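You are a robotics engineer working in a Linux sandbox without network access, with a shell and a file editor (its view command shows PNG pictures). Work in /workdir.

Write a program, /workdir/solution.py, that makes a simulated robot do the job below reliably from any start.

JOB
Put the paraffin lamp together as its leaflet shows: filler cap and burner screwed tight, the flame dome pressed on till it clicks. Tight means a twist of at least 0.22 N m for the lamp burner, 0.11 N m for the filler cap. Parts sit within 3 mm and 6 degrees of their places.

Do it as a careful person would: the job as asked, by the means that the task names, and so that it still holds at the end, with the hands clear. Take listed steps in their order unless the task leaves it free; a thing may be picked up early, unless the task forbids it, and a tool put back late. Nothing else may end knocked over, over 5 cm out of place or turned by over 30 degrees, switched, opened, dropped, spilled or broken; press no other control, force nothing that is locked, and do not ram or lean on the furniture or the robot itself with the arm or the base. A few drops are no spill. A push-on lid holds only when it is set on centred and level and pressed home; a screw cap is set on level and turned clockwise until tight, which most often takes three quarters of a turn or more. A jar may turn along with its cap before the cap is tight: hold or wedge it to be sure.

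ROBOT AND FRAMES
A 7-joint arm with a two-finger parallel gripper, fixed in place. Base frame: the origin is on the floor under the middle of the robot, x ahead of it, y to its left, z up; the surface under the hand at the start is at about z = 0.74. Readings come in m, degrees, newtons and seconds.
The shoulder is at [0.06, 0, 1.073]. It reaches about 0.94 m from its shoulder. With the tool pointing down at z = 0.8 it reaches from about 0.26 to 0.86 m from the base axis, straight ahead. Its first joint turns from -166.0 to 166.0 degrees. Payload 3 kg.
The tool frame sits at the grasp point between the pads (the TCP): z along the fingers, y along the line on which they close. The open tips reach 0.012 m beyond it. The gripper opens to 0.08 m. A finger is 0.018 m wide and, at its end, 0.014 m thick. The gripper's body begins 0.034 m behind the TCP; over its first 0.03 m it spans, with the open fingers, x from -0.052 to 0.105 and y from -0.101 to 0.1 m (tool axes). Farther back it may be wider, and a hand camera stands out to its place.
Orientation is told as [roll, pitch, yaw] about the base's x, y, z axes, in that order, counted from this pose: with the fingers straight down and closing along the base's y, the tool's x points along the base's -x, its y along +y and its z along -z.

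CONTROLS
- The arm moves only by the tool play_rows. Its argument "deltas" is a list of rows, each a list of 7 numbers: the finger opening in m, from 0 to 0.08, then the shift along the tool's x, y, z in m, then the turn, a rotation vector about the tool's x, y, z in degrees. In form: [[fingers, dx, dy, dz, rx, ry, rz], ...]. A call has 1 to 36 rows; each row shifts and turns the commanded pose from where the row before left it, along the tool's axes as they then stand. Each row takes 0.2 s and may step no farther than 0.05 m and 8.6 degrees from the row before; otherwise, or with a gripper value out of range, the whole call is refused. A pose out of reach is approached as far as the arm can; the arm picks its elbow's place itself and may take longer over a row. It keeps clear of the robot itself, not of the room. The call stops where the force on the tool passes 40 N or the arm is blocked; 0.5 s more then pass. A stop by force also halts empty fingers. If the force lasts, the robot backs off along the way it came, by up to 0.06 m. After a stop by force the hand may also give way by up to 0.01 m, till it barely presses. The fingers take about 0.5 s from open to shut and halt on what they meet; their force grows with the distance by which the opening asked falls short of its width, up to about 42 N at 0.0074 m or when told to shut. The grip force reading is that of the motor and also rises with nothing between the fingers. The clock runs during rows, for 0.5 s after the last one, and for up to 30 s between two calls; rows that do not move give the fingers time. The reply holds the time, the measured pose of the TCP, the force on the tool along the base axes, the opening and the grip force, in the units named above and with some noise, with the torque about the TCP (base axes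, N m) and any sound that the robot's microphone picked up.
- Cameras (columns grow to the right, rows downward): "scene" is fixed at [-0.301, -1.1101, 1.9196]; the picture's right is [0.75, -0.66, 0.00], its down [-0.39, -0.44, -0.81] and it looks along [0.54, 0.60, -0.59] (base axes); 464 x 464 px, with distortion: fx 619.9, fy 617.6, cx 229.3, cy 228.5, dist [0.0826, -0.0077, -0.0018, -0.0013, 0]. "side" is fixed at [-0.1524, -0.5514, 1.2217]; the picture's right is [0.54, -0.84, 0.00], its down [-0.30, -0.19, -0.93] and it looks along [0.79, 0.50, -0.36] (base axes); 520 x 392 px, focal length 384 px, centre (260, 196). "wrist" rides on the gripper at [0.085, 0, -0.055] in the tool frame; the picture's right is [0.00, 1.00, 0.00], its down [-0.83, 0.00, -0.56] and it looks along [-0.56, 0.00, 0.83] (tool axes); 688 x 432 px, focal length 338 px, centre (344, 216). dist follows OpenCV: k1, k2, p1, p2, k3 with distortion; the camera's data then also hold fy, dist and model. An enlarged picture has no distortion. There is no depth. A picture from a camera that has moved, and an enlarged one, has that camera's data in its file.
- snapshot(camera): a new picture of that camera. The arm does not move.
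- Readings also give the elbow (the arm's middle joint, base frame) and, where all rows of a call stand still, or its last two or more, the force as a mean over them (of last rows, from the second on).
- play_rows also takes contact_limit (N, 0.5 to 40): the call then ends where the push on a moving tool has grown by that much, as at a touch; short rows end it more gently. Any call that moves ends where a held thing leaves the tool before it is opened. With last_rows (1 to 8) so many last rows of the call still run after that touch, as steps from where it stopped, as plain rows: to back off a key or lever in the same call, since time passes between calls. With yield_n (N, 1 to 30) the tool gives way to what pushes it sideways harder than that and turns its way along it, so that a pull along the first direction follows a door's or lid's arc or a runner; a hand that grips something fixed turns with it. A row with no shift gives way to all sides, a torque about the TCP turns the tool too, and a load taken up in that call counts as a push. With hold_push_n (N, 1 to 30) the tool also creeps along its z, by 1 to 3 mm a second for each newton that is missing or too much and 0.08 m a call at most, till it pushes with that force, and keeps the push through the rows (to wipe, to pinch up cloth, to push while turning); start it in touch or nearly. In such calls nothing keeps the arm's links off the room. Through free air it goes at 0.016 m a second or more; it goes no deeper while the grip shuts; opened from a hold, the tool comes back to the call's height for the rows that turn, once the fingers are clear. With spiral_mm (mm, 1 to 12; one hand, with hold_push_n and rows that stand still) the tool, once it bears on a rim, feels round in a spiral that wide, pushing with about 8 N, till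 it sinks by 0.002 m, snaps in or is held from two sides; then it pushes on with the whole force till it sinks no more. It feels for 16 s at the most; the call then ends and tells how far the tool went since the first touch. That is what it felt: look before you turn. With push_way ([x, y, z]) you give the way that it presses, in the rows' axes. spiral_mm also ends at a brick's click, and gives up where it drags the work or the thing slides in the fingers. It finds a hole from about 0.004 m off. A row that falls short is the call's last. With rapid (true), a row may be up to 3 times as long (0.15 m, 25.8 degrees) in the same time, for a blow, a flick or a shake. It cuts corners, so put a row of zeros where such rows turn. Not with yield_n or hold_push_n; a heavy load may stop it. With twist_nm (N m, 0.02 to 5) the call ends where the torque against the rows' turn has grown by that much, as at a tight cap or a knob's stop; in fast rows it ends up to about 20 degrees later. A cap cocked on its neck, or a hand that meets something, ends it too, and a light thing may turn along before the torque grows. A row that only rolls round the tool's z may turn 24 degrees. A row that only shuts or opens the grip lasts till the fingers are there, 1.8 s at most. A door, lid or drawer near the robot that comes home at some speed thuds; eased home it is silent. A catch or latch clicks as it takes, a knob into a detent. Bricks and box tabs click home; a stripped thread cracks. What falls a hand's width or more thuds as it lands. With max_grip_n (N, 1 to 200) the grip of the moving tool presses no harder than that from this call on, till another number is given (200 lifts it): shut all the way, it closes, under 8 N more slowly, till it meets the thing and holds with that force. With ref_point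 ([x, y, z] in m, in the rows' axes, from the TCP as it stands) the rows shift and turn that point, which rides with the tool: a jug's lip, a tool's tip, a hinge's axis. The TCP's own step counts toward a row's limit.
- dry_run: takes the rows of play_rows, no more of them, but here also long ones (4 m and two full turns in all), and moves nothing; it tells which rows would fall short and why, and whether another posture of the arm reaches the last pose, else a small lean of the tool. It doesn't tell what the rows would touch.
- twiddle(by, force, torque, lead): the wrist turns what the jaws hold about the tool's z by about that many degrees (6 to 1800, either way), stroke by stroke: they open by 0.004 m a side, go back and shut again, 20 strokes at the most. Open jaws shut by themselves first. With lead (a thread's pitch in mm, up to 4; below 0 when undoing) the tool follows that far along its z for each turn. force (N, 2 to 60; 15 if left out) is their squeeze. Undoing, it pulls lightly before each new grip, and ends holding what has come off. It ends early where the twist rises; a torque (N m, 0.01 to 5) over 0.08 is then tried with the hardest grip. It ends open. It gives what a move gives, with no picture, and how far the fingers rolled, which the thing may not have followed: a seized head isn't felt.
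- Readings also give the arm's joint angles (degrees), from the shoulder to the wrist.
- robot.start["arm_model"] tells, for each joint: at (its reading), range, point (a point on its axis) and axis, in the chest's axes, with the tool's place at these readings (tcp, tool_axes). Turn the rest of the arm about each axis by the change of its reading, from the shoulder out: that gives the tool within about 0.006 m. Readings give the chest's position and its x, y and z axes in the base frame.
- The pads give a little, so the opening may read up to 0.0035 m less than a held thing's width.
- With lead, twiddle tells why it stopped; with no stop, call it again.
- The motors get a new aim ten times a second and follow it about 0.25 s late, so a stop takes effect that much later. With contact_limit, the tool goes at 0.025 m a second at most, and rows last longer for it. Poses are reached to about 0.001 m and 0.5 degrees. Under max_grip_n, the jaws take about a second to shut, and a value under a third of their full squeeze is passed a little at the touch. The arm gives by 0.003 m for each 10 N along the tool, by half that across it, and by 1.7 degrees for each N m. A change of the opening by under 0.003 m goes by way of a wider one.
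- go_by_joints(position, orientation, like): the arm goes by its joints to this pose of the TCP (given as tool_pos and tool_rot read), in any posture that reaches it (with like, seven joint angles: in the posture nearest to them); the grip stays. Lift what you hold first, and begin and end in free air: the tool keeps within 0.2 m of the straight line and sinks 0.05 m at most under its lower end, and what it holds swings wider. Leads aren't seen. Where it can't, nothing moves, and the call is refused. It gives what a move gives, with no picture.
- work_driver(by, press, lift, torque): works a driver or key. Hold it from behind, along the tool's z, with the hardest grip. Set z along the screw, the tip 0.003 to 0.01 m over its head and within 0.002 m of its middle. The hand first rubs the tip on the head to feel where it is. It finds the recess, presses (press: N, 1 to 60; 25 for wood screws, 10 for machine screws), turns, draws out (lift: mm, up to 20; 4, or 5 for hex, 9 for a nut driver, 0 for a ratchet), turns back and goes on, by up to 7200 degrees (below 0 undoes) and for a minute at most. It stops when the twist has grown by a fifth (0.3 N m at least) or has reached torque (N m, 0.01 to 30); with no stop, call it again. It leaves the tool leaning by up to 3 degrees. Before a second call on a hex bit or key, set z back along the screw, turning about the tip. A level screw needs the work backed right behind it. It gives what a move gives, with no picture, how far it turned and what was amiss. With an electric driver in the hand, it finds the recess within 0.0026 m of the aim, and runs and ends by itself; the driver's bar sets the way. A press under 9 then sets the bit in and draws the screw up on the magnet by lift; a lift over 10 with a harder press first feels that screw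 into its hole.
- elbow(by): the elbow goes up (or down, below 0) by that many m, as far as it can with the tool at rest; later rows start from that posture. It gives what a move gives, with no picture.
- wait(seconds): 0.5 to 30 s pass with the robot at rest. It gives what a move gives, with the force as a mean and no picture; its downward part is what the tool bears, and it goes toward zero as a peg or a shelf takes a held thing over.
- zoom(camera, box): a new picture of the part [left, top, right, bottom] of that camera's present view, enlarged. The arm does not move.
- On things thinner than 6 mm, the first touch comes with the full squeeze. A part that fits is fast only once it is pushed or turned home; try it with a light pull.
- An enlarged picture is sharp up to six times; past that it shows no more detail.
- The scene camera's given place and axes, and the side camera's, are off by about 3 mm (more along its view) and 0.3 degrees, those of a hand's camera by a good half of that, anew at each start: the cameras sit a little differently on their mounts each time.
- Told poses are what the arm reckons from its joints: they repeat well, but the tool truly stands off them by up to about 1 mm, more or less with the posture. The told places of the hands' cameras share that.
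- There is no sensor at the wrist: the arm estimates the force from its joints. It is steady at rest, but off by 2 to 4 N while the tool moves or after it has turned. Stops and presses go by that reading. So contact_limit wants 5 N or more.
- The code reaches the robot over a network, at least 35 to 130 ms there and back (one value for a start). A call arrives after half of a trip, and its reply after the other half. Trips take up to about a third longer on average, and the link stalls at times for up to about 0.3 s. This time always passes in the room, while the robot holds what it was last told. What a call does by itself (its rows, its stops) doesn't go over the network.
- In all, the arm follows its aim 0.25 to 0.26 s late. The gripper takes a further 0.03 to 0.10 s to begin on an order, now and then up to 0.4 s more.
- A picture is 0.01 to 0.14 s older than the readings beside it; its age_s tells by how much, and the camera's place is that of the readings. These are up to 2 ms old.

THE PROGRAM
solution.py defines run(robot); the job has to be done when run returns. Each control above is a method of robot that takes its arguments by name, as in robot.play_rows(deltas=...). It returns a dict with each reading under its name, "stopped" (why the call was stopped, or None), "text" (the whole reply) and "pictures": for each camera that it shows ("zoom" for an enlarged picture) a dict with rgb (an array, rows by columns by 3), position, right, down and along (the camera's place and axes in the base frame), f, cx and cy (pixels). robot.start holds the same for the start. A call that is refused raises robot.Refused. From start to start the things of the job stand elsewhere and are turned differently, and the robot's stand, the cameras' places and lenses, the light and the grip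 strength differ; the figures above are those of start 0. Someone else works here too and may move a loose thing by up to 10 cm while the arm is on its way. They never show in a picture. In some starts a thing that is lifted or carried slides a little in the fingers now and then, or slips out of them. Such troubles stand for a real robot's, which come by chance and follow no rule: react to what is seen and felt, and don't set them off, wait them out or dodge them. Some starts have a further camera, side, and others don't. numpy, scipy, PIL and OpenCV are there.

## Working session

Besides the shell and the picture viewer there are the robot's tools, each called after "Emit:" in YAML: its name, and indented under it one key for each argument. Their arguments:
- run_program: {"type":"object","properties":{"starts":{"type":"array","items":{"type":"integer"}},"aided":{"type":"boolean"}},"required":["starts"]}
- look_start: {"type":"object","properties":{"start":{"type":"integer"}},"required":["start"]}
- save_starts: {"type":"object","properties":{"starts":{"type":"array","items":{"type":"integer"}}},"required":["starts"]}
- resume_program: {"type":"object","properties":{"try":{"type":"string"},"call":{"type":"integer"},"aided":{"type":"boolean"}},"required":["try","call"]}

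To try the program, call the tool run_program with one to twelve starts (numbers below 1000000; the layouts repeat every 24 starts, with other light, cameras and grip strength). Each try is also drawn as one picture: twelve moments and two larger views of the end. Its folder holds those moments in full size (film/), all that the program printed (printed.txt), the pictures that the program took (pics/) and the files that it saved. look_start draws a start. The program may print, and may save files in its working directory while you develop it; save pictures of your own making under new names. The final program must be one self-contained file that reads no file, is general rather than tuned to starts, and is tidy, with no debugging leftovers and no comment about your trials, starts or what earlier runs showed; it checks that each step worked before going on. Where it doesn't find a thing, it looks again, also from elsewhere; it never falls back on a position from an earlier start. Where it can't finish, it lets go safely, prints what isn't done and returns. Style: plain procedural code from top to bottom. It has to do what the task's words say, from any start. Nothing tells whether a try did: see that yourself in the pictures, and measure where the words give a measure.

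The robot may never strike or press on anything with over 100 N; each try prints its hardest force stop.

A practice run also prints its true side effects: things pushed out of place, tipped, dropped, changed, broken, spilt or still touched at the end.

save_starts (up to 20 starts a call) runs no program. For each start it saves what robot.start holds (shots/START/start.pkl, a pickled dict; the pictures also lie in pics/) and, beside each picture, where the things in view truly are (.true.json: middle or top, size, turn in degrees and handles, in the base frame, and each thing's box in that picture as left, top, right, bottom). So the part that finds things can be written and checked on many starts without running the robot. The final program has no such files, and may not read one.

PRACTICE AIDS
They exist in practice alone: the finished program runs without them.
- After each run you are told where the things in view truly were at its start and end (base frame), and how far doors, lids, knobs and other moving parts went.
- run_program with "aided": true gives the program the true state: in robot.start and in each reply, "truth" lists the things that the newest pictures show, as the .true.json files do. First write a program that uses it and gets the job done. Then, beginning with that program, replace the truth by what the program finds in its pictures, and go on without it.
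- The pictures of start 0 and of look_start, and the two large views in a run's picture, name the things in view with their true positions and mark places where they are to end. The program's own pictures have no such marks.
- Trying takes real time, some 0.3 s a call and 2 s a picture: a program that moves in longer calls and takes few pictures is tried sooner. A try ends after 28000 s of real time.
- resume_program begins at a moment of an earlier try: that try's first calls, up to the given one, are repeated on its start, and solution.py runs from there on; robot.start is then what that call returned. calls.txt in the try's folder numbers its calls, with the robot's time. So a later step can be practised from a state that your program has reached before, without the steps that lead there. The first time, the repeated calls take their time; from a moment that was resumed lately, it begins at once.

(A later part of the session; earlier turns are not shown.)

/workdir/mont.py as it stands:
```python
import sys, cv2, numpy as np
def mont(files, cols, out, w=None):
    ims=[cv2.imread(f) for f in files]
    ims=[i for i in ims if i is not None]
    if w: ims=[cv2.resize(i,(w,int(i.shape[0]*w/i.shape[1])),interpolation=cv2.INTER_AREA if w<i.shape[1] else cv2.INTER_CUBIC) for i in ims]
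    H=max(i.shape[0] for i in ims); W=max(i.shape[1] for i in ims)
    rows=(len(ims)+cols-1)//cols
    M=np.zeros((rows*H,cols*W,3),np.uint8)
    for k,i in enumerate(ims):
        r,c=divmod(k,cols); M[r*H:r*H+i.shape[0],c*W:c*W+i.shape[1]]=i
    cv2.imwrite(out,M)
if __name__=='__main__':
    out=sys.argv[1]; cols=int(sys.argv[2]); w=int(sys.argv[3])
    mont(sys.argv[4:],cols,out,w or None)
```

```bash
cd /workdir; cat dev/p5_parts.py
```

```text
# ---------------------------------------------------------------- carrying the parts

def seat(name, level):
    """Where the part's bottom lies on the lamp."""
    return place("spout" if name == "cap" else "neck") + STEPS[name][level] / 1000 * UP


def grip_points(name, bottom, axes):
    """Where the TCP stands when the fingers, with these axes, hold the part."""
    if name == state["held"]:
        return bottom - axes @ state["grip"][0]
    height = STEPS[name]["tips"] / 1000 - 0.012 * axes[..., 2:, 2] + 0.009 * np.abs(axes[..., 2:, 0])
    return bottom + height * UP - (0.003 * axes[..., 2] * [1, 1, 0] if name == "shade" else 0)


def plan_grip(name, bottom, lean, rise, handled):
    """The best heading for holding a part at a place: its merit, the tool's axes and the posture above."""
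    axes = np.array([tool_axes(yaw, lean) for yaw in range(0, 360, 10)])
    merit, postures = approaches(grip_points(name, bottom, axes), axes, rise, handled)
    best = merit.argmax()
    return merit[best], axes[best], postures[best]


def lift_over(name):
    return (STEPS[name]["over"] - STEPS[name]["rest"]) / 1000 + (0.015 if name in ("chimney", "shade") else 0.05)


def open_round(name):
    set_fingers(STEPS[name]["width"] / 1000 + (0.009 if name == "ring" else 0.016))


def rise_by(height):
    glide(tool()[0] + height * UP, step=0.01)
    follow_hand()


def lower(goal):
    """Go straight down to a place, or until the hand bears on something; gives the height that is left."""
    for _ in range(4):
        stopped = glide(goal, step=0.002, contact_limit=7)
        follow_hand()
        if not stopped or tool()[0][2] - goal[2] < 0.005 or call("wait", seconds=0.5)["force"][2] > 3:
            break
    note("lower", (tool()[0] - goal) * 1000, state["reading"]["force"])  # DEV
    return tool()[0][2] - goal[2]


def descend(p, R, height=0.015):
    """Bring the open fingers down round a part."""
    glide(p + height * UP, R)
    settle(p + height * UP, R)
    if lower(p) > 0.002:
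        raise Trouble("the fingers met something on their way down")
    settle(p, R)


def pick(name, for_lamp=True):
    """Take a part, with a lean of the hand that also suits its place on the lamp."""
    step = STEPS[name]
    open_round(name)
    handled = [name, *(state["lamp"] if name in state["lamp"] else ["holder"] if name == "burner" else [])]
    rise = PROFILES[name][:, 1].max() - step["tips"] / 1000 + 0.045
    options = []
    for lean in (62, 70) if name == "shade" else (0, 15, 25, 35, 45, 55, -15):
        here, R, posture = plan_grip(name, place(name), lean, rise, handled)
        there = plan_grip(name, seat(name, "rest"), lean, lift_over(name), state["lamp"] + [name])[0] if for_lamp else 2
        options.append((min(here, there) - abs(lean) / 120, R, posture, here))
        if min(here, there) > 1.25:
            break
    merit, R, posture, _ = max(options, key=lambda option: option[0])
    note("pick", name, [round(o[0], 2) for o in options], posture)  # DEV
    if merit < 0.7 and for_lamp:
        cramped = place(name) if max(option[3] for option in options) < 1.25 else seat(name, "rest")
        if make_room(cramped, name):
            return pick(name)
    if np.isinf(merit):
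        raise Trouble(f"the hand can't get at the {name}")
    travel(posture)
    for _ in range(2):
        planned = grip_points(name, place(name), R)
        settle(planned + rise * UP, R)
        if not measure([name]):
            raise Trouble(f"the {name} is not where it was seen")
        p = grip_points(name, place(name), R)
        if np.linalg.norm(p - planned) < 0.004:
            break
    descend(p, R, rise - 0.04)
    width = set_fingers(0.0)["width"]
    note("grip", name, width, state["reading"]["finger_force"], (tool()[0] - p) * 1000)  # DEV
    if abs(width - step["width"] / 1000) > 0.004:
        raise Trouble(f"the fingers missed the {name}")
    p, R = tool()
    state.update(held=name, grip=((place(name) - p) @ R * [1, 0, 1], R.T), first_fit=None)
    check_grip()
    if name in state["lamp"]:
        state["lamp"].remove(name)
        rise_by(lift_over(name))
    else:
        rise_by(0.05)


def check_grip():
    """Measure how the held part lies in the fingers, also after it has slid or swung there.

    The first fit, with the part still standing, tells how much too high or low such a fit puts it."""
    follow_hand()
    name, (p, R) = state["held"], tool()
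    start, points = state["things"][name], surface(name)
    picture = shoot(points.mean(0), np.ptp(points, axis=0).max() / 2 + 0.012)
    fits = []
    for swing in (0, *np.outer(np.arange(4, 33, 4), [1, -1]).ravel()):
        about = turn(np.radians(swing) * R[:, 1])
        state["things"][name] = p + about @ (start[0] - p), about @ start[1]
        slide([name], [picture], patch(0.012, 0.0006, R.T[::2]))
        freedom = [[*size * axis, 0, 0, 0] for size, axis in zip((0.002, 0.0005, 0.002), R.T)]
        freedom += [[*np.cross(size * axis, place(name) - p), *size * axis] for size, axis in zip((0.005, 0.04), R.T)]
        fits.append((refine([name], picture, np.array(freedom)), state["things"][name]))
        state["first_fit"] = state["first_fit"] or (fits[0][0], start[0][2] - place(name)[2])
        if fits[0][0] > 0.85 * state["first_fit"][0]:
            break
    share, (at, axes) = max(fits, key=lambda fit: fit[0])
    state["things"][name] = at, axes  # DEV
    note("inhand", name, share, len(fits), (at - start[0]) @ R * 1000, np.degrees(axes[:, 2] @ R - start[1][:, 2] @ R), picture=picture, names=[name])  # DEV
    if share > 0.4:
        state["grip"] = (at + state["first_fit"][1] * UP - p) @ R, R.T @ axes
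    follow_hand()


def carry(bottom, rise, handled):
    """Bring the held part upright over a place; gives the tool's axes."""
    name = state["held"]
    for _ in range(3):
        offset, axes = state["grip"]
        merit, R, posture = plan_grip(name, bottom, np.degrees(np.arctan2(axes[0, 2], -axes[2, 2])), rise, handled)
        if np.isinf(merit):
            raise Trouble(f"the hand can't bring the {name} to its place")
        travel(posture)
        settle(bottom + rise * UP - R @ offset, R)
        check_grip()
        if np.linalg.norm(state["grip"][1][:, 2] - axes[:, 2]) < 0.02 and np.linalg.norm(state["grip"][0] - offset) < 0.004:
            break
    return R


def let_go(bottom):
    """Release the held part where it stands and draw the fingers off it."""
    name, state["held"] = state["held"], None
    state["things"][name] = bottom, np.eye(3)
    open_round(name)
    rise_by(0.075 if name == "shade" else 0.05)


def put_down():
    """Stand the held part on a free spot of the table, among the other things."""
    name = state["held"]
    others = [other for other in state["things"] if other != name]
    known = np.array([place(other)[:2] for other in others])
    spots = np.array([(x, y, state["table"]) for x in line(known[:, 0].min(), known[:, 0].max(), 0.02)
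                      for y in line(known[:, 1].min(), known[:, 1].max(), 0.02) if 0.42 < np.hypot(x, y) < 0.75])
    room = gap_to(others, spots[:, None] + np.outer([0.02, 0.1], UP), 0.16).min(1)
    spot = spots[np.argmax(room - 0.03 * np.linalg.norm(spots - place(name), axis=1))]
    note("put down", name, spot, room.max())  # DEV
    R = carry(spot, 0.04, ())
    p = grip_points(name, spot, R)
    glide(p + 0.012 * UP, R)
    if lower(p - 0.006 * UP) > 0.01:
        raise Trouble(f"the {name} does not go down to the table")
    let_go(spot)


def make_room(spot, wanted):
    """Set aside the loose part that stands nearest to the hand's way to a spot; tells whether there was one."""
    loose = [name for name in STEPS if name not in (wanted, *state["lamp"], *state["aside"])]
    gaps = [gap_to([name], (spot + 0.08 * UP)[None, None], 0.12).min() for name in loose]
    if min(gaps, default=1) >= 0.12:
        return False
    state["aside"].append(loose[np.argmin(gaps)])
    pick(state["aside"][-1], for_lamp=False)
    put_down()
    return True


def set_on(name):
    """Carry the held part to the lamp, lower it onto its place, let go and see that it sits there."""
    step = STEPS[name]
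    R = carry(seat(name, "rest"), lift_over(name), state["lamp"])
    if not measure(step["guide"], state["lamp"]):
        raise Trouble("the lamp is not where it was seen")
    p = grip_points(name, seat(name, "rest"), R)
    entry = p + ((step["over"] - step["rest"]) / 1000 + 0.003) * UP
    glide(entry, R)
    settle(entry, R)
    if entry[2] - p[2] > 0.02:
        lower(p + 0.018 * UP)
        settle(tool()[0] * UP + p * [1, 1, 0], R)
    left = lower(p - 0.005 * UP) - 0.005
    if left > 0.002:
        call("play_rows", deltas=[[0] * 7] * 5, hold_push_n=8, spiral_mm=3, push_way=(-UP @ R).tolist())
        note("spiral", state["reading"]["stopped"], (tool()[0] - p) * 1000)  # DEV
        rise_by(0.002)
        left = lower(tool()[0] * [1, 1, 0] + (p[2] - 0.005) * UP) - 0.005
    note("set", name, left * 1000, off(name))  # DEV
    if left > 0.002:
        rise_by(entry[2] + 0.01 - tool()[0][2])
        raise Trouble(f"the {name} does not go down to its place")
    state["lamp"].append(name)
    let_go(seat(name, "rest"))
    if not measure([name]):
        state["lamp"].remove(name)
        raise Trouble(f"the {name} is not on the lamp")
    miss = np.linalg.norm(place(name) - seat(name, "rest"))
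    note("placed", name, (place(name) - seat(name, "rest")) * 1000)  # DEV
    if miss > 0.003:
        pick(name)
        raise Trouble(f"the {name} sat {1000 * miss:.1f} mm off its place")


# ---------------------------------------------------------------- making the parts fast

def roll(degrees, pace):
    """Turn the hand about its axis, clockwise."""
    count = int(max(1, np.ceil(abs(degrees) / pace)))
    call("play_rows", deltas=[[state["opening"], 0, 0, 0, 0, 0, degrees / count]] * count)


def rolled(posture, degrees):
    """A posture with the hand rolled on, and the tool's axes there."""
    posture = posture + degrees * np.eye(7)[6]
    return posture, chain(posture)[3][0]


def plan_strokes(name):
    """The posture above a part at the start of the widest free roll round it, and that roll."""
    open_round(name)
    merit, R, posture = plan_grip(name, place(name), 0, 0.04, state["lamp"])
    rolls = np.arange(-195, 66, 5)
    postures = np.tile(solve(grip_points(name, seat(name, "home"), R), R, posture)[0], (len(rolls), 1))
    postures[:, 6] = rolls
    free = np.isfinite(merit) & (clearance(postures, state["lamp"]) > 0.012)
    widest = max(np.split(rolls, np.flatnonzero(~free)), key=len)[1:]
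    span = min(np.ptp(widest), 240) if len(widest) else 0
    note("strokes", name, merit, span)  # DEV
    if span < 240 and make_room(place(name), name):
        return plan_strokes(name)
    if span < 60:
        raise Trouble(f"the hand has no room to turn the {name}")
    return rolled(posture, widest.mean() - span / 2 - posture[6])[0], span


def follow_thread(name, degrees):
    """Keep track of a part's height on its thread."""
    height = np.clip(place(name)[2] - LEAD * degrees / 360, seat(name, "home")[2], seat(name, "rest")[2])
    displace([name], (height - place(name)[2]) * UP)


def stroke(name, degrees):
    """Turn a part with the full grip, while pressing the tank to the table; the pads slip where it is tight."""
    set_fingers(0.0)
    call("play_rows", deltas=[[0, 0, 0, 0.002, 0, 0, 0]])
    roll(degrees, 4)
    note("firm", state["reading"]["wrist_torque"], state["reading"]["force"], state["reading"]["finger_force"])  # DEV
    call("play_rows", deltas=[[0, 0, 0, -0.002, 0, 0, 0]])
    open_round(name)
    follow_thread(name, degrees)


def reach_round(name, posture, R):
    """Set the open fingers round a part on the lamp, after a look at where it stands."""
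    travel(posture)
    if not measure([name], state["lamp"]):
        raise Trouble(f"the {name} is not where it was seen")
    descend(grip_points(name, place(name), R), R)


def unscrew(name, degrees):
    posture, span = plan_strokes(name)
    count = int(np.ceil(degrees / span))
    posture, R = rolled(posture, degrees / count)
    for _ in range(count):
        reach_round(name, posture, R)
        stroke(name, -degrees / count)
        rise_by(0.04)


def screw(name):
    """Turn a part down its whole thread, until the twist has risen well past what counts as tight."""
    posture, span = plan_strokes(name)
    posture, R = rolled(posture, 0)
    reach_round(name, posture, R)
    tight, jams, turned = False, 0, 0
    while not tight and jams < 2 and turned < 2000:
        reply = call("twiddle", by=float(span), force=15, torque=1.4 * STEPS[name]["twist"], lead=1000 * LEAD)
        turned += reply["fingers rolled"]
        follow_thread(name, reply["fingers rolled"])
        note("twiddle", turned, (tool()[0] - grip_points(name, place(name), R)) * 1000, reply["force"], reply["strokes"], reply["stopped"])  # DEV
        tight = "twist" in str(reply["stopped"]) and place(name)[2] - seat(name, "home")[2] < 0.001
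        jams = jams + 1 if reply["stopped"] else 0
        roll(posture[6] - joints()[6], 24)
        settle(grip_points(name, place(name), R), R)
    if tight:
        stroke(name, 36)
    rise_by(0.05)
    if not tight:
        unscrew(name, min(turned, 1080) + 180)
        pick(name)
        raise Trouble(f"the {name} did not run down its thread")
    follow_thread(name, 180)
    if not measure([name], state["lamp"]):
        raise Trouble(f"the {name} does not show at the foot of its thread")


def wick_offset():
    """How far the wick tube stands off the burner's axis, from one picture of both."""
    picture = shoot(place("burner") + 0.025 * UP, 0.034)
    for name in ("burner", "wick"):
        slide([name], [picture], patch(0.003, 0.00025))
    shares = [refine([name], picture, LEVEL) for name in ("burner", "wick")]
    offset = (place("wick") - place("burner")) * [1, 1, 0]
    note("offset", offset * 1000, np.array(shares), picture=picture, names=["burner", "wick"])  # DEV
    if min(shares) < 0.4:
        raise Trouble("the wick tube does not show in the burner")
    return offset


def nudge_wick(offset):
    """Push the loose wick tube back by its offset with one pad; the fingers step more finely than the arm."""
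    way = offset / np.linalg.norm(offset)
    posture, span = plan_strokes("burner")
    along = way @ rolled(posture, 0)[1]
    posture, R = rolled(posture, min(span, np.degrees(np.arctan2(-along[0], along[1])) % 180))
    travel(posture)
    set_fingers(0.032)
    measure(["wick"], reach=0.003)
    descend(place("wick") - 0.002 * way + 0.086 * UP, R, 0.008)
    measure(["wick"], reach=0.002)
    goal = place("wick") - offset
    opening = 2 * ((place("wick") - tool()[0]) @ way + 0.0102)
    for _ in range(12):
        left = (place("wick") - goal) @ way
        note("nudge", opening * 1000, left * 1000, (place("wick") - goal) * 1000)  # DEV
        if left < 0.00015 or opening < 0.019:
            break
        opening -= 2 * left
        set_fingers(opening)
        set_fingers(0.032)
        measure(["wick"], reach=0.002)
    rise_by(0.03)


def centre_wick(within):
    """The tight burner clamps the wick tube, and the dome only holds if the tube stands in the middle."""
    for _ in range(5):
        offset = wick_offset()
        if np.linalg.norm(offset) < within:
            return
        unscrew("burner", 100)
        nudge_wick(offset)
        screw("burner")
    raise Trouble("the wick tube does not stay in the middle of the burner")


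def dome_holds():
    """The dome snaps as it goes home, and pops if it comes loose again."""
    return state["sounds"].rfind("snap") > state["sounds"].rfind("pop")


def press_dome():
    """Press the dome home with the shut fingertips; if it will not stay, take it off and see to the wick tube."""
    for force in (14, 22):
        if dome_holds():
            return
        set_fingers(0.004)
        top = place("dome") * [1, 1, 0] + (seat("dome", "home")[2] + PROFILES["dome"][:, 1].max() + 0.012) * UP
        axes = np.array([tool_axes(yaw) for yaw in range(0, 360, 10)])
        merit, postures = approaches(np.tile(top, (len(axes), 1)), axes, 0.02, state["lamp"])
        if np.isinf(merit.max()):
            raise Trouble("the hand can't get at the dome to press it")
        travel(postures[merit.argmax()])
        settle(top + 0.012 * UP, axes[merit.argmax()])
        lower(top)
        call("play_rows", deltas=[[0.004, 0, 0, 0, 0, 0, 0]] * 12, hold_push_n=force)
        note("pressed", (tool()[0] - top) * 1000, state["reading"]["force"], state["sounds"])  # DEV
        rise_by(0.04)
        call("wait", seconds=2)
    if not dome_holds():
        pick("dome", for_lamp=False)
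        put_down()
        travel(plan_strokes("burner")[0])
        centre_wick(0.0003)
        raise Trouble("the dome did not stay on")


# ---------------------------------------------------------------- the job

def fit_part(name):
    if name not in state["lamp"]:
        if state["held"] != name:
            pick(name)
        set_on(name)
    elif "twist" in STEPS[name]:
        unscrew(name, 100)
    if "twist" in STEPS[name]:
        screw(name)
    if name == "burner":
        centre_wick(0.00045)
    if name == "dome":
        press_dome()


def back_off():
    """Let go of what the fingers have closed on without carrying it, and lift the hand."""
    try:
        follow_hand()
    except Trouble as trouble:
        print(trouble)
    if not state["held"] and state["opening"] == 0:
        set_fingers(min(state["reading"]["width"] + 0.012, 0.08))
    rise_by(0.04)


def with_retries(name):
    """Fit a part; after a trouble, look over the table afresh and go on from how things stand."""
    for attempt in range(6):
        try:
            if attempt:
                back_off()
            if not state["calibrated"]:
                calibrate(survey())
            elif attempt:
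                survey()
            if state["held"] not in (None, name):
                put_down()
            fit_part(name)
            return True
        except Trouble as trouble:
            note("TROUBLE", trouble)  # DEV
            print(f"{name}: {trouble}")
    return False


def withdraw(posture):
    """Put down what is still held and take the hand away from the things."""
    try:
        back_off()
        if state["held"]:
            put_down()
        travel(posture)
    except Trouble as trouble:
        print(trouble)
        if state["held"]:
            lower(tool()[0] * [1, 1, 0] + state["table"] * UP)
            let_go(place(state["held"]))


def run(robot):
    start = robot.start
    model = {key: np.array(value, float) for key, value in start["arm_model"].items()}
    chest = np.array(start["chest position"])
    state.update(robot=robot, reading=start, model=model, chest=chest, shoulder=chest + model["point"][0], opening=0.08,
                 table=TABLE, mount=np.zeros(6), calibrated=False, things={}, lamp=["tank", "neck", "spout"], aside=[],
                 held=None, sounds="", reach=np.zeros(2), bounds=np.full(2, np.inf))
    state["first view"] = start["pictures"]["wrist"], tool()
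    begin()  # DEV
    home = joints()
    set_fingers(0.004, max_grip_n=GRIP)
    to_do = list(STEPS)
    while to_do and with_retries(to_do[0]):
        to_do.pop(0)
    withdraw(home)
    if "dome" not in to_do and not dome_holds():
        to_do.insert(0, "dome (it has come loose)")
    if "crack" in state["sounds"]:
        to_do.insert(0, "a thread (it has cracked)")
    print("Not done: " + ", ".join(to_do) if to_do else "The lamp is put together.")
```

```bash
cd /workdir; ls runs | tail -30; cat runs/027_start4/log.txt | cut -c1-220 | tail -60; cat runs/027_start6/log.txt | cut -c1-220 | tail -45
```

```text
011_start0
011_start1
011_start10
011_start11
011_start2
011_start3
011_start4
011_start5
011_start6
011_start7
011_start8
011_start9
012_start5
013_start5
014_start5
015_start5
016_start0
016_start5
017_start5
018_start5
019_start5
020_start0
021_start0
022_start5
023_start5
024_start5
025_start5
026_start5
027_start4
027_start6
644 t979 travel 0.05 0.035 (0 180 0)
648 t986 travel 0.05 0.035 (0 17 0)
650 t988 prism leaflet [0.934 -0.504 0.739] -90 0.434
650 t988 prism holder [0.49 -0.408 0.739] 246 0.619
650 t988 found tank 0.245 0.253 err[-22.   8.]
650 t988 found shade 0.285 0.305 err[16.5 -1.5]
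650 t988 travel 0.05 0.035 (0 179 0)
653 t998 travel 0.05 0.035 (0 31 0)
655 t1000 travel 0.05 0.035 (0 42 0)
657 t1002 travel 0.042 0.035 (0 180 0)
661 t1009 travel 0.0421 0.035 (0 27 0)
663 t1011 prism leaflet [0.934 -0.504 0.739] -90 0.515
663 t1011 prism holder [0.49 -0.408 0.739] 249 0.634
663 t1011 found tank 0.205 0.254 err[-26.  13.]
663 t1011 found shade 0.27 0.317 err[15.5 -2. ]
663 t1011 travel 0.0343 0.0309 (0 180 0)
666 t1023 travel 0.0344 0.031 (0 32 0)
668 t1025 travel 0.05 0.035 (0 31 0)
670 t1027 travel 0.05 0.035 (0 42 0)
672 t1030 travel 0.05 0.035 (0 51 0)
674 t1033 travel 0.042 0.035 (0 180 0)
678 t1040 travel 0.041 0.035 (0 22 0)
680 t1042 travel 0.05 0.035 (0 36 0)
682 t1045 prism leaflet [0.934 -0.504 0.739] -90 0.573
682 t1045 prism holder [0.49 -0.408 0.739] 249 0.651
682 t1045 found tank 0.202 0.264 err[-26.  13.]
682 t1045 found shade 0.267 0.329 err[15.5 -2. ]
682 t1045 TROUBLE not found: tank, shade
684 t1057 travel 0.05 0.035 (0 177 0)
687 t1063 travel 0.05 0.035 (0 32 0)
689 t1065 travel 0.05 0.035 (0 41 0)
691 t1067 travel 0.05 0.035 (0 180 0)
695 t1074 travel 0.05 0.035 (0 17 0)
697 t1076 prism leaflet [0.934 -0.504 0.739] -90 0.433
697 t1076 prism holder [0.49 -0.408 0.739] 249 0.611
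697 t1076 found tank 0.509 0.188 err[-4.  1.]
697 t1076 found shade 0.268 0.305 err[15. -1.]
697 t1076 travel 0.05 0.035 (0 179 0)
700 t1086 travel 0.05 0.035 (0 31 0)
702 t1088 travel 0.05 0.035 (0 42 0)
704 t1091 travel 0.042 0.035 (0 180 0)
708 t1098 travel 0.042 0.035 (0 27 0)
710 t1100 prism leaflet [0.934 -0.504 0.739] -90 0.511
710 t1100 prism holder [0.49 -0.408 0.739] 246 0.633
710 t1100 found tank 0.201 0.253 err[-28.  13.]
710 t1100 found shade 0.265 0.317 err[16.  -2.5]
710 t1100 travel 0.0343 0.0309 (0 179 0)
713 t1114 travel 0.0343 0.0308 (0 32 0)
715 t1116 travel 0.05 0.035 (0 31 0)
717 t1118 travel 0.05 0.035 (0 42 0)
719 t1121 travel 0.05 0.035 (0 51 0)
721 t1124 travel 0.042 0.035 (0 180 0)
725 t1132 travel 0.0413 0.035 (0 24 0)
727 t1134 travel 0.05 0.035 (0 38 0)
729 t1136 prism leaflet [0.934 -0.504 0.739] -90 0.574
729 t1136 prism holder [0.49 -0.408 0.739] 249 0.651
729 t1136 found tank 0.204 0.262 err[-26.  13.]
729 t1136 found shade 0.265 0.329 err[15.5 -2. ]
729 t1136 TROUBLE not found: tank, shade
730 t1146 travel 0.05 0.035 (0 155 0)
673 t1015 travel 0.05 0.035 (0 51 0)
675 t1018 travel 0.05 0.035 (0 179 0)
679 t1024 travel 0.05 0.035 (0 24 0)
681 t1026 travel 0.05 0.035 (0 38 0)
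683 t1029 prism leaflet [1.06 -0.18 0.74] -92 0.581
683 t1029 prism holder [0.682 -0.312 0.74] 267 0.687
683 t1029 found tank 0.227 0.185 err[-27.   -6.5]
683 t1029 found shade 0.824 0.446 err[0. 0.]
683 t1029 TROUBLE not found: tank
685 t1044 travel 0.05 0.035 (0 178 0)
688 t1050 travel 0.05 0.035 (0 32 0)
690 t1051 travel 0.05 0.035 (0 32 0)
692 t1053 travel 0.05 0.035 (0 42 0)
694 t1056 travel 0.05 0.035 (0 50 0)
696 t1059 travel 0.05 0.035 (0 180 0)
700 t1066 travel 0.05 0.035 (0 23 0)
702 t1068 travel 0.05 0.035 (0 36 0)
704 t1070 prism leaflet [1.07 -0.18 0.74] -90 0.499
704 t1070 prism holder [0.682 -0.308 0.74] 267 0.643
704 t1070 found tank 0.226 0.159 err[-23.   6.]
704 t1070 found shade 0.795 0.408 err[-0.5 -0.5]
704 t1070 travel 0.05 0.035 (0 180 0)
708 t1083 travel 0.05 0.035 (0 33 0)
710 t1085 travel 0.05 0.035 (0 31 0)
712 t1087 travel 0.05 0.035 (0 42 0)
714 t1090 travel 0.05 0.035 (0 180 0)
718 t1097 travel 0.05 0.035 (0 26 0)
720 t1099 prism leaflet [1.07 -0.18 0.74] -90 0.558
720 t1099 prism holder [0.682 -0.308 0.74] 267 0.68
720 t1099 found tank 0.222 0.187 err[-27. -12.]
720 t1099 found shade 0.822 0.441 err[0. 0.]
720 t1099 travel 0.05 0.035 (0 179 0)
723 t1113 travel 0.05 0.035 (0 32 0)
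725 t1115 travel 0.05 0.035 (0 32 0)
727 t1117 travel 0.05 0.035 (0 41 0)
729 t1119 travel 0.05 0.035 (0 51 0)
731 t1121 travel 0.05 0.035 (0 180 0)
735 t1128 travel 0.05 0.035 (0 24 0)
737 t1130 travel 0.05 0.035 (0 38 0)
739 t1132 prism leaflet [1.06 -0.18 0.74] -92 0.59
739 t1132 prism holder [0.682 -0.312 0.74] 267 0.682
739 t1132 found tank 0.241 0.186 err[-23.  -9.]
739 t1132 found shade 0.824 0.449 err[0. 0.]
739 t1132 TROUBLE not found: tank
740 t1142 travel 0.05 0.035 (0 208 0)
```

```bash
cd /workdir; python3 mont.py tmp/m.png 2 688 runs/027_start4/fit39.jpg runs/027_start4/fit40.jpg runs/027_start4/fit41.jpg runs/027_start4/fit42.jpg; ls runs/027_start6 | tail -20
```

```text
fit33.jpg
fit33.pkl
fit34.jpg
fit34.pkl
fit35.jpg
fit35.pkl
fit36.jpg
fit36.pkl
fit37.jpg
fit37.pkl
fit38.jpg
fit38.pkl
fit39.jpg
fit39.pkl
fit40.jpg
fit40.pkl
log.txt
pics
printed.txt
solution.py
```

View /workdir/tmp/m.png

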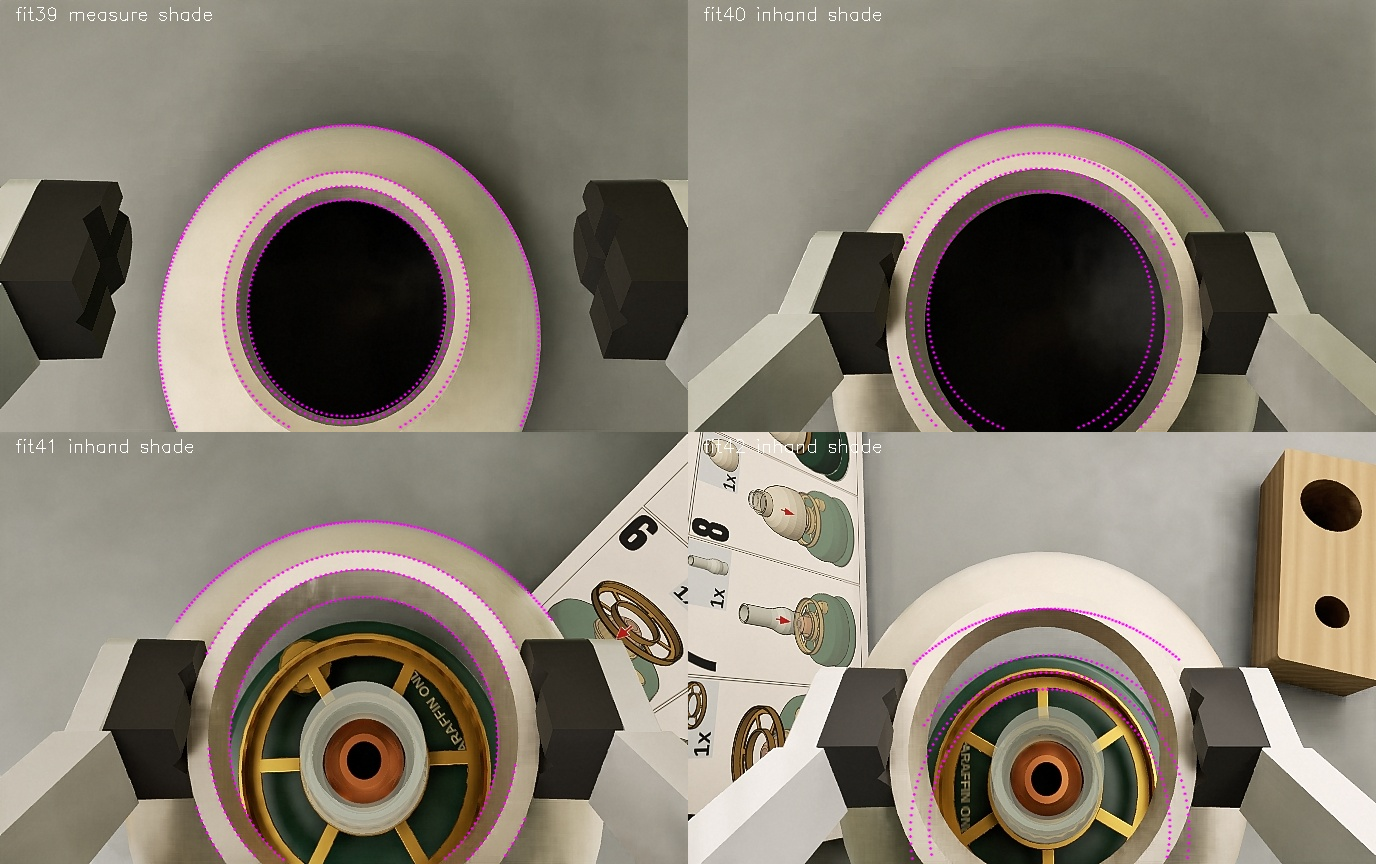

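```bash
cd /workdir; grep -n -A22 "pick shade" runs/027_start4/log.txt | cut -c1-220 | head -40; grep -n -A12 "pick shade" runs/027_start6/log.txt | cut -c1-220 | head -30; grep -E "^(45[0-9]|44[5-9])" runs/027_start6/calls.txt | cut -c1-260; grep inhand runs/027_start*/log.txt | cut -c1-150
```

```text
146:434 t620 pick shade (0.91) [-17 51.8 13.5 79.6 59.6 65 56.5]
147-434 t620 travel 0.031 0.0279 (7 180 0)
148-442 t631 measure (shade) 0.746 0.519 [-0.401 0.485 0] err[1.1 1. ] fit39
149-448 t638 lower [-0.039 0.123 -0.238] (-0.8 -1 1)
150-450 t640 grip shade 0.0506 25.4 [0.061 0.123 -0.138]
151-451 t640 inhand shade 0.418 1 [-3.1 0.3 4.3] [-0.237 -0.032 -0.443] fit40
152-452 t642 travel 0.036 0.0338 (6 27 5)
153-459 t649 inhand shade 0.949 1 [-0.9 0.4 -3] [0.322 0.019 0.604] fit41
154-459 t649 travel 0.0377 0.0339 (14 161 14)
155-469 t662 inhand shade 0.382 1 [-12.5 0 -8] [0.182 -0.003 0.35] fit42
156-470 t662 measure (burner ring chimney) 0.721 0.647 [-0.27 0.464 0] err[1.  0.4] fit43
157-477 t680 lower [0.5 -0.8 2.9] (0.3 -0.3 -0.5)
158-489 t693 lower [0.4 0.4 19.5] (-0.9 2.5 1.5)
159-490 t702 spiral stopped in row 5: it sank and bears again, or is held from two sides; the commanded pose is now the measured one [-2.9 1.2 6.6]
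160-499 t713 lower [0.5 -0.3 11.3] (0.4 0 -0.1)
161-499 t713 set shade 6.28 err[-0.   0.1]
162-500 t716 TROUBLE the shade does not go down to its place
163-501 t718 travel 0.05 0.035 (0 69 0)
164-504 t721 travel 0.05 0.035 (0 32 0)
165-506 t723 travel 0.05 0.035 (0 42 0)
166-508 t726 travel 0.05 0.035 (0 180 0)
167-512 t733 travel 0.05 0.035 (0 18 0)
168-514 t735 prism leaflet [0.934 -0.504 0.739] -90 0.33
146:435 t603 pick shade (0.92) [33.8 39.8 -16.2 99.6 -104 30.2 -42.3]
147-435 t603 travel 0.0309 0.0296 (0 74 41)
148-442 t611 measure (shade) 0.825 0.534 [-1.23 -0.095 0] err[-1.2 -0.6] fit39
149-448 t618 lower [-0.178 0.089 0.539] (-0.6 -1 1.2)
150-453 t623 grip shade 0.05 23.1 [0.522 0.389 -0.361]
151-454 t623 inhand shade 0.928 1 [0.882 0.198 -0.77] [0.032 0.006 0.061] fit40
152-455 t625 TROUBLE the shade has slipped out of the fingers
153-458 t630 travel 0.0247 0.0222 (0 102 0)
154-461 t634 travel 0.05 0.035 (0 32 0)
155-463 t636 travel 0.05 0.035 (0 32 0)
156-465 t638 travel 0.05 0.035 (0 42 0)
157-467 t640 travel 0.05 0.035 (0 50 0)
158-469 t643 travel 0.05 0.035 (0 179 0)
445 613.6 s play_rows
446 614.3 s play_rows
447 615.1 s play_rows
448 617.8 s play_rows
449 618.6 s play_rows
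450 619.3 s play_rows
451 620.1 s play_rows
452 620.8 s play_rows
453 622.9 s play_rows
454 622.9 s zoom
455 625.1 s play_rows
456 626.5 s play_rows
457 628.0 s play_rows
458 630.0 s play_rows
459 632.1 s go_by_joints
runs/027_start4/log.txt:59 t88 inhand cap 0.928 1 [0.567 -0.662 -0.726] [0.283 -0.018 0.076] fit02
runs/027_start4/log.txt:68 t100 inhand cap 0.919 1 [-0.557 0.93 -1.18] [0.194 -0.023 0.053] fit03
runs/027_start4/log.txt:106 t141 inhand chimney 0.779 1 [0.583 -0.157 -0.664] [0.05 0.24 0.001] fit07
runs/027_start4/log.txt:113 t150 inhand chimney 0.755 1 [-0.219 -0.341 -0.733] [0.034 0.058 0] fit08
runs/027_start4/log.txt:194 t296 inhand wick 0.687 1 [0.566 -0.754 -0.303] [0.166 0.339 0.077] fit12
runs/027_start4/log.txt:201 t304 inhand wick 0.687 1 [0.628 0.252 0.289] [-0.208 0.007 -0.098] fit13
runs/027_start4/log.txt:236 t343 inhand burner 0.803 1 [0.596 -0.67 -0.514] [0.052 0.124 0] fit17
runs/027_start4/log.txt:243 t351 inhand burner 0.864 1 [0.03 -0.033 -0.787] [0.005 0.012 0] fit18
runs/027_start4/log.txt:331 t500 inhand dome 0.927 1 [0.155 -0.856 -0.632] [0.117 0.302 0.001] fit25
runs/027_start4/log.txt:339 t510 inhand dome 0.916 1 [0.22 -0.053 -0.421] [-0.006 -0.02 -0] fit26
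runs/027_start4/log.txt:374 t546 inhand ring 0.732 1 [0.392 -0.381 -0.939] [0.022 0.004 -0] fit30
runs/027_start4/log.txt:378 t553 inhand ring 0.749 1 [-0.348 -0.282 -0.376] [0.001 0.096 -0] fit31
runs/027_start4/log.txt:408 t588 inhand chimney 0.724 1 [0.471 -0.896 -0.468] [0.028 0.011 0] fit35
runs/027_start4/log.txt:416 t599 inhand chimney 0.78 1 [-0.298 -0.187 -0.679] [-0.026 -0.004 -0] fit36
runs/027_start4/log.txt:451 t640 inhand shade 0.418 1 [-3.1 0.3 4.3] [-0.237 -0.032 -0.443] fit40
runs/027_start4/log.txt:459 t649 inhand shade 0.949 1 [-0.9 0.4 -3] [0.322 0.019 0.604] fit41
runs/027_start4/log.txt:469 t662 inhand shade 0.382 1 [-12.5 0 -8] [0.182 -0.003 0.35] fit42
runs/027_start6/log.txt:59 t86 inhand cap 0.922 1 [0.68 0.546 -0.733] [0.391 0.001 0.002] fit02
runs/027_start6/log.txt:67 t93 inhand cap 0.9 1 [-0.191 0.169 -1.02] [0.158 0.023 0.002] fit03
runs/027_start6/log.txt:150 t230 inhand wick 0.731 1 [-0.123 0.372 0.274] [-0.365 -0.144 0.001] fit09
runs/027_start6/log.txt:157 t238 inhand wick 0.642 1 [-0.556 0.049 0.051] [0.939 -0.013 0] fit10
runs/027_start6/log.txt:189 t275 inhand burner 0.838 1 [0.812 0.748 -0.516] [0.009 -0.044 0] fit14
runs/027_start6/log.txt:196 t284 inhand burner 0.824 1 [-0.464 -0.514 -0.559] [0.012 0.062 0] fit15
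runs/027_start6/log.txt:286 t434 inhand chimney 0.774 1 [0.252 -0.652 -0.482] [0.068 0.263 0.02] fit22
runs/027_start6/log.txt:291 t440 inhand chimney 0.703 1 [0.278 0.538 -0.45] [-0.048 -0.083 -0.014] fit23
runs/027_start6/log.txt:322 t479 inhand dome 0.861 1 [0.678 0.384 -1.01] [0.251 -0.116 0.177] fit25
runs/027_start6/log.txt:331 t489 inhand dome 0.865 1 [0.96 0.161 -1.08] [-0.07 -0.162 -0.049] fit26
runs/027_start6/log.txt:366 t524 inhand ring 0.758 1 [0.609 0.38 -0.861] [0.153 0.16 0.001] fit30
runs/027_start6/log.txt:374 t534 inhand ring 0.772 1 [-0.15 0.077 -0.862] [0.208 -0.112 0.002] fit31
runs/027_start6/log.txt:408 t571 inhand chimney 0.758 1 [0.209 -0.209 -0.429] [0.28 0.31 0.001] fit35
runs/027_start6/log.txt:416 t581 inhand chimney 0.824 1 [0.376 0.236 0.712] [-0.099 -0.087 -0.001] fit36
runs/027_start6/log.txt:454 t623 inhand shade 0.928 1 [0.882 0.198 -0.77] [0.032 0.006 0.061] fit40
```

```bash
cd /workdir; cat tmp/t_wick.py | head -30; cat dev/x_lib.py; cat dev/mkstate.py; grep -h " grip " runs/027_start*/log.txt | cut -c1-100; ls runs/027_start6/pics | tail -8; cat runs/027_start6/pics/$(ls runs/027_start6/pics | grep json | tail -1)
```

```text
import sys,os,pickle,glob,numpy as np
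os.chdir('/workdir/tmp'); sys.path.insert(0,'/workdir')
import solution as S
np.set_printoptions(suppress=True,precision=2)
SETS={'A':['016_start5/fit17','016_start5/fit21','024_start5/fit01','025_start5/fit01','024_start5/fit02','024_start5/fit03','024_start5/fit14','024_start5/fit15','024_start5/fit19'],
'B':['022_start5/fit%d'%k for k in(17,18,19,20,21,22,26)],'C':['023_start5/fit%d'%k for k in(19,20,21,22,23,24,28)],'D':['025_start5/fit15','025_start5/fit19'],'E':['016_start0/fit17','016_start0/fit21'],'F':['013_start5/fit17','013_start5/fit21']}
_out=S.outline
def load(f):
    p,w,things,mount,tag,names,grip,T=pickle.load(open(f'/workdir/runs/{f}.pkl','rb'))
    S.state.update(things=dict(things),mount=mount); z=things['neck'][0][2]
    b=things['burner'][0]*[1,1,0]+z*S.UP
    S.state['things']['burner']=b+.071*S.UP,np.eye(3); S.state['things']['wick']=b+.0303*S.UP,np.eye(3)
    return S.prepare(p,p['hand'],w)
def sel(f):
    def o(names,pic):
        p,n=_out(names,pic)
        if names==['burner']:
            l=(p-S.place('burner'))*1000; k=f(np.hypot(l[:,0],l[:,1]),l[:,2]); return p[k],n[k]
        return p,n
    S.outline=o
V={'all':lambda r,z:r>0,'low':lambda r,z:z<17,'flange':lambda r,z:(z<17)&(z>14)&(r>28),'hole':lambda r,z:(r<11)&(z>15),'fl+hole':lambda r,z:(z>14)&(z<17)&((r>28)|(r<11))}
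if __name__=='__main__':
  for k,fs in SETS.items():
    for f in fs:
        out=f'{k} {f[:3]}{f[-2:]} '
        for v,fn in V.items():
            sel(V['all']); pic=load(f)
            if v=='all': e=S.camera(pic)[0]-S.place('burner'); out+='az%4d h%3d '%(np.degrees(np.arctan2(e[1],e[0])),e[2]*1000)
            S.slide(['burner'],[pic],S.patch(.0015,.00025)); S.slide(['wick'],[pic],S.patch(.0015,.00025)); S.refine(['wick'],pic,S.LEVEL)
            sel(fn); s=S.refine(['burner'],pic,S.LEVEL); d=(S.place('wick')-S.place('burner'))*1000

def init(robot):
    start = robot.start
    model = {key: np.array(value, float) for key, value in start["arm_model"].items()} if "arm_model" in start else None
    chest = np.array(start["chest position"])
    state.update(robot=robot, reading=start, model=model, chest=chest, shoulder=chest + model["point"][0], opening=0.0,
                 table=TABLE, mount=MOUNT, things=dict(THINGS), lamp=["tank", "neck", "spout"], held=None, sounds="", grip=GRIP0,
                 reach=np.zeros(2), bounds=np.full(2, np.inf))
    state["first view"] = call('snapshot',camera='wrist')["pictures"]["wrist"], tool()
FREE=np.diag([.001,.001,.002,.02,.02,0])[:5]
def rel():
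    if state['held']: follow_hand()
    pic=shoot(place('burner')+.03*UP,.036)
    s=[refine([n],pic,FREE) for n in ('burner','dome','burner','dome')]
    d=(place('dome')-place('burner'))*1000
    return 'rel %5.2f %5.2f %5.2f tilt %5.2f %5.2f  (%.2f %.2f)'%(*d,*np.degrees(state['things']['dome'][1][:2,2]-state['things']['burner'][1][:2,2]),*s[2:])
def stepz(dz, tag='', dx=0, dy=0, look=True):
    w=state['opening']
    r=call('play_rows',deltas=[[w,dx,dy,dz,0,0,0],[w,0,0,0,0,0,0],[w,0,0,0,0,0,0],[w,0,0,0,0,0,0]])
    print(tag,'%.1f %.1f %.1f'%(r['tool_pos'][0]*1000-676,r['tool_pos'][1]*1000-29,r['tool_pos'][2]*1000-740),r['force'],r.get('heard') or '',r['stopped'] or '', rel() if look else '')
    return r
import pickle,numpy as np,sys
p,w,things,mount,tag,names,grip,T=pickle.load(open(f'/workdir/runs/{sys.argv[1]}.pkl','rb'))
s='THINGS={'+','.join('%r:(np.array(%r),np.array(%r))'%(k,v[0].round(6).tolist(),v[1].round(6).tolist()) for k,v in things.items())+'}\n'
s+='MOUNT=np.array(%r)\nGRIP0=(np.array(%r),np.array(%r))\n'%(mount.tolist(),grip[0].tolist(),grip[1].tolist())
open('/workdir/dev/x_state.py','w').write(s)
58 t88 grip cap 0.026 25.1 [0.123 0.046 -0.278]
105 t141 grip chimney 0.0361 24.9 [-0.375 0.152 -0.158]
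193 t296 grip wick 0.0183 25 [-0.094 -0.16 0.663]
235 t343 grip burner 0.053 25.4 [-0.645 -0.422 -0.558]
330 t500 grip dome 0.0343 24.9 [-0.059 0.084 -0.158]
373 t546 grip ring 0.0596 24.2 [0.308 -0.447 0.142]
407 t588 grip chimney 0.0365 25.3 [-0.028 0.16 0.442]
450 t640 grip shade 0.0506 25.4 [0.061 0.123 -0.138]
58 t86 grip cap 0.026 22.1 [0.029 0.702 -0.481]
149 t230 grip wick 0.0185 22.7 [-0.108 -0.548 0.419]
188 t275 grip burner 0.053 23.9 [-0.102 -0.144 -0.081]
285 t434 grip chimney 0.036 23.6 [0.371 0.16 0.098]
321 t479 grip dome 0.0343 24 [-0.76 -0.168 0.127]
365 t524 grip ring 0.0595 23.3 [-0.064 0.079 -0.581]
407 t571 grip chimney 0.0365 23.5 [-0.628 -0.077 -0.081]
453 t623 grip shade 0.05 23.1 [0.522 0.389 -0.361]
786_wrist.json
786_wrist.png
790_wrist.json
790_wrist.png
792_wrist.json
792_wrist.png
794_wrist.json
794_wrist.png
{"position": [0.4858, -0.4916, 1.2262], "right": [-0.755, -0.6557, -0.0035], "down": [-0.6522, 0.7515, -0.1003], "along": [0.0683, -0.0735, -0.9949], "f": 337.7, "cx": 344.0, "cy": 216.0, "age_s": 0.026}
```

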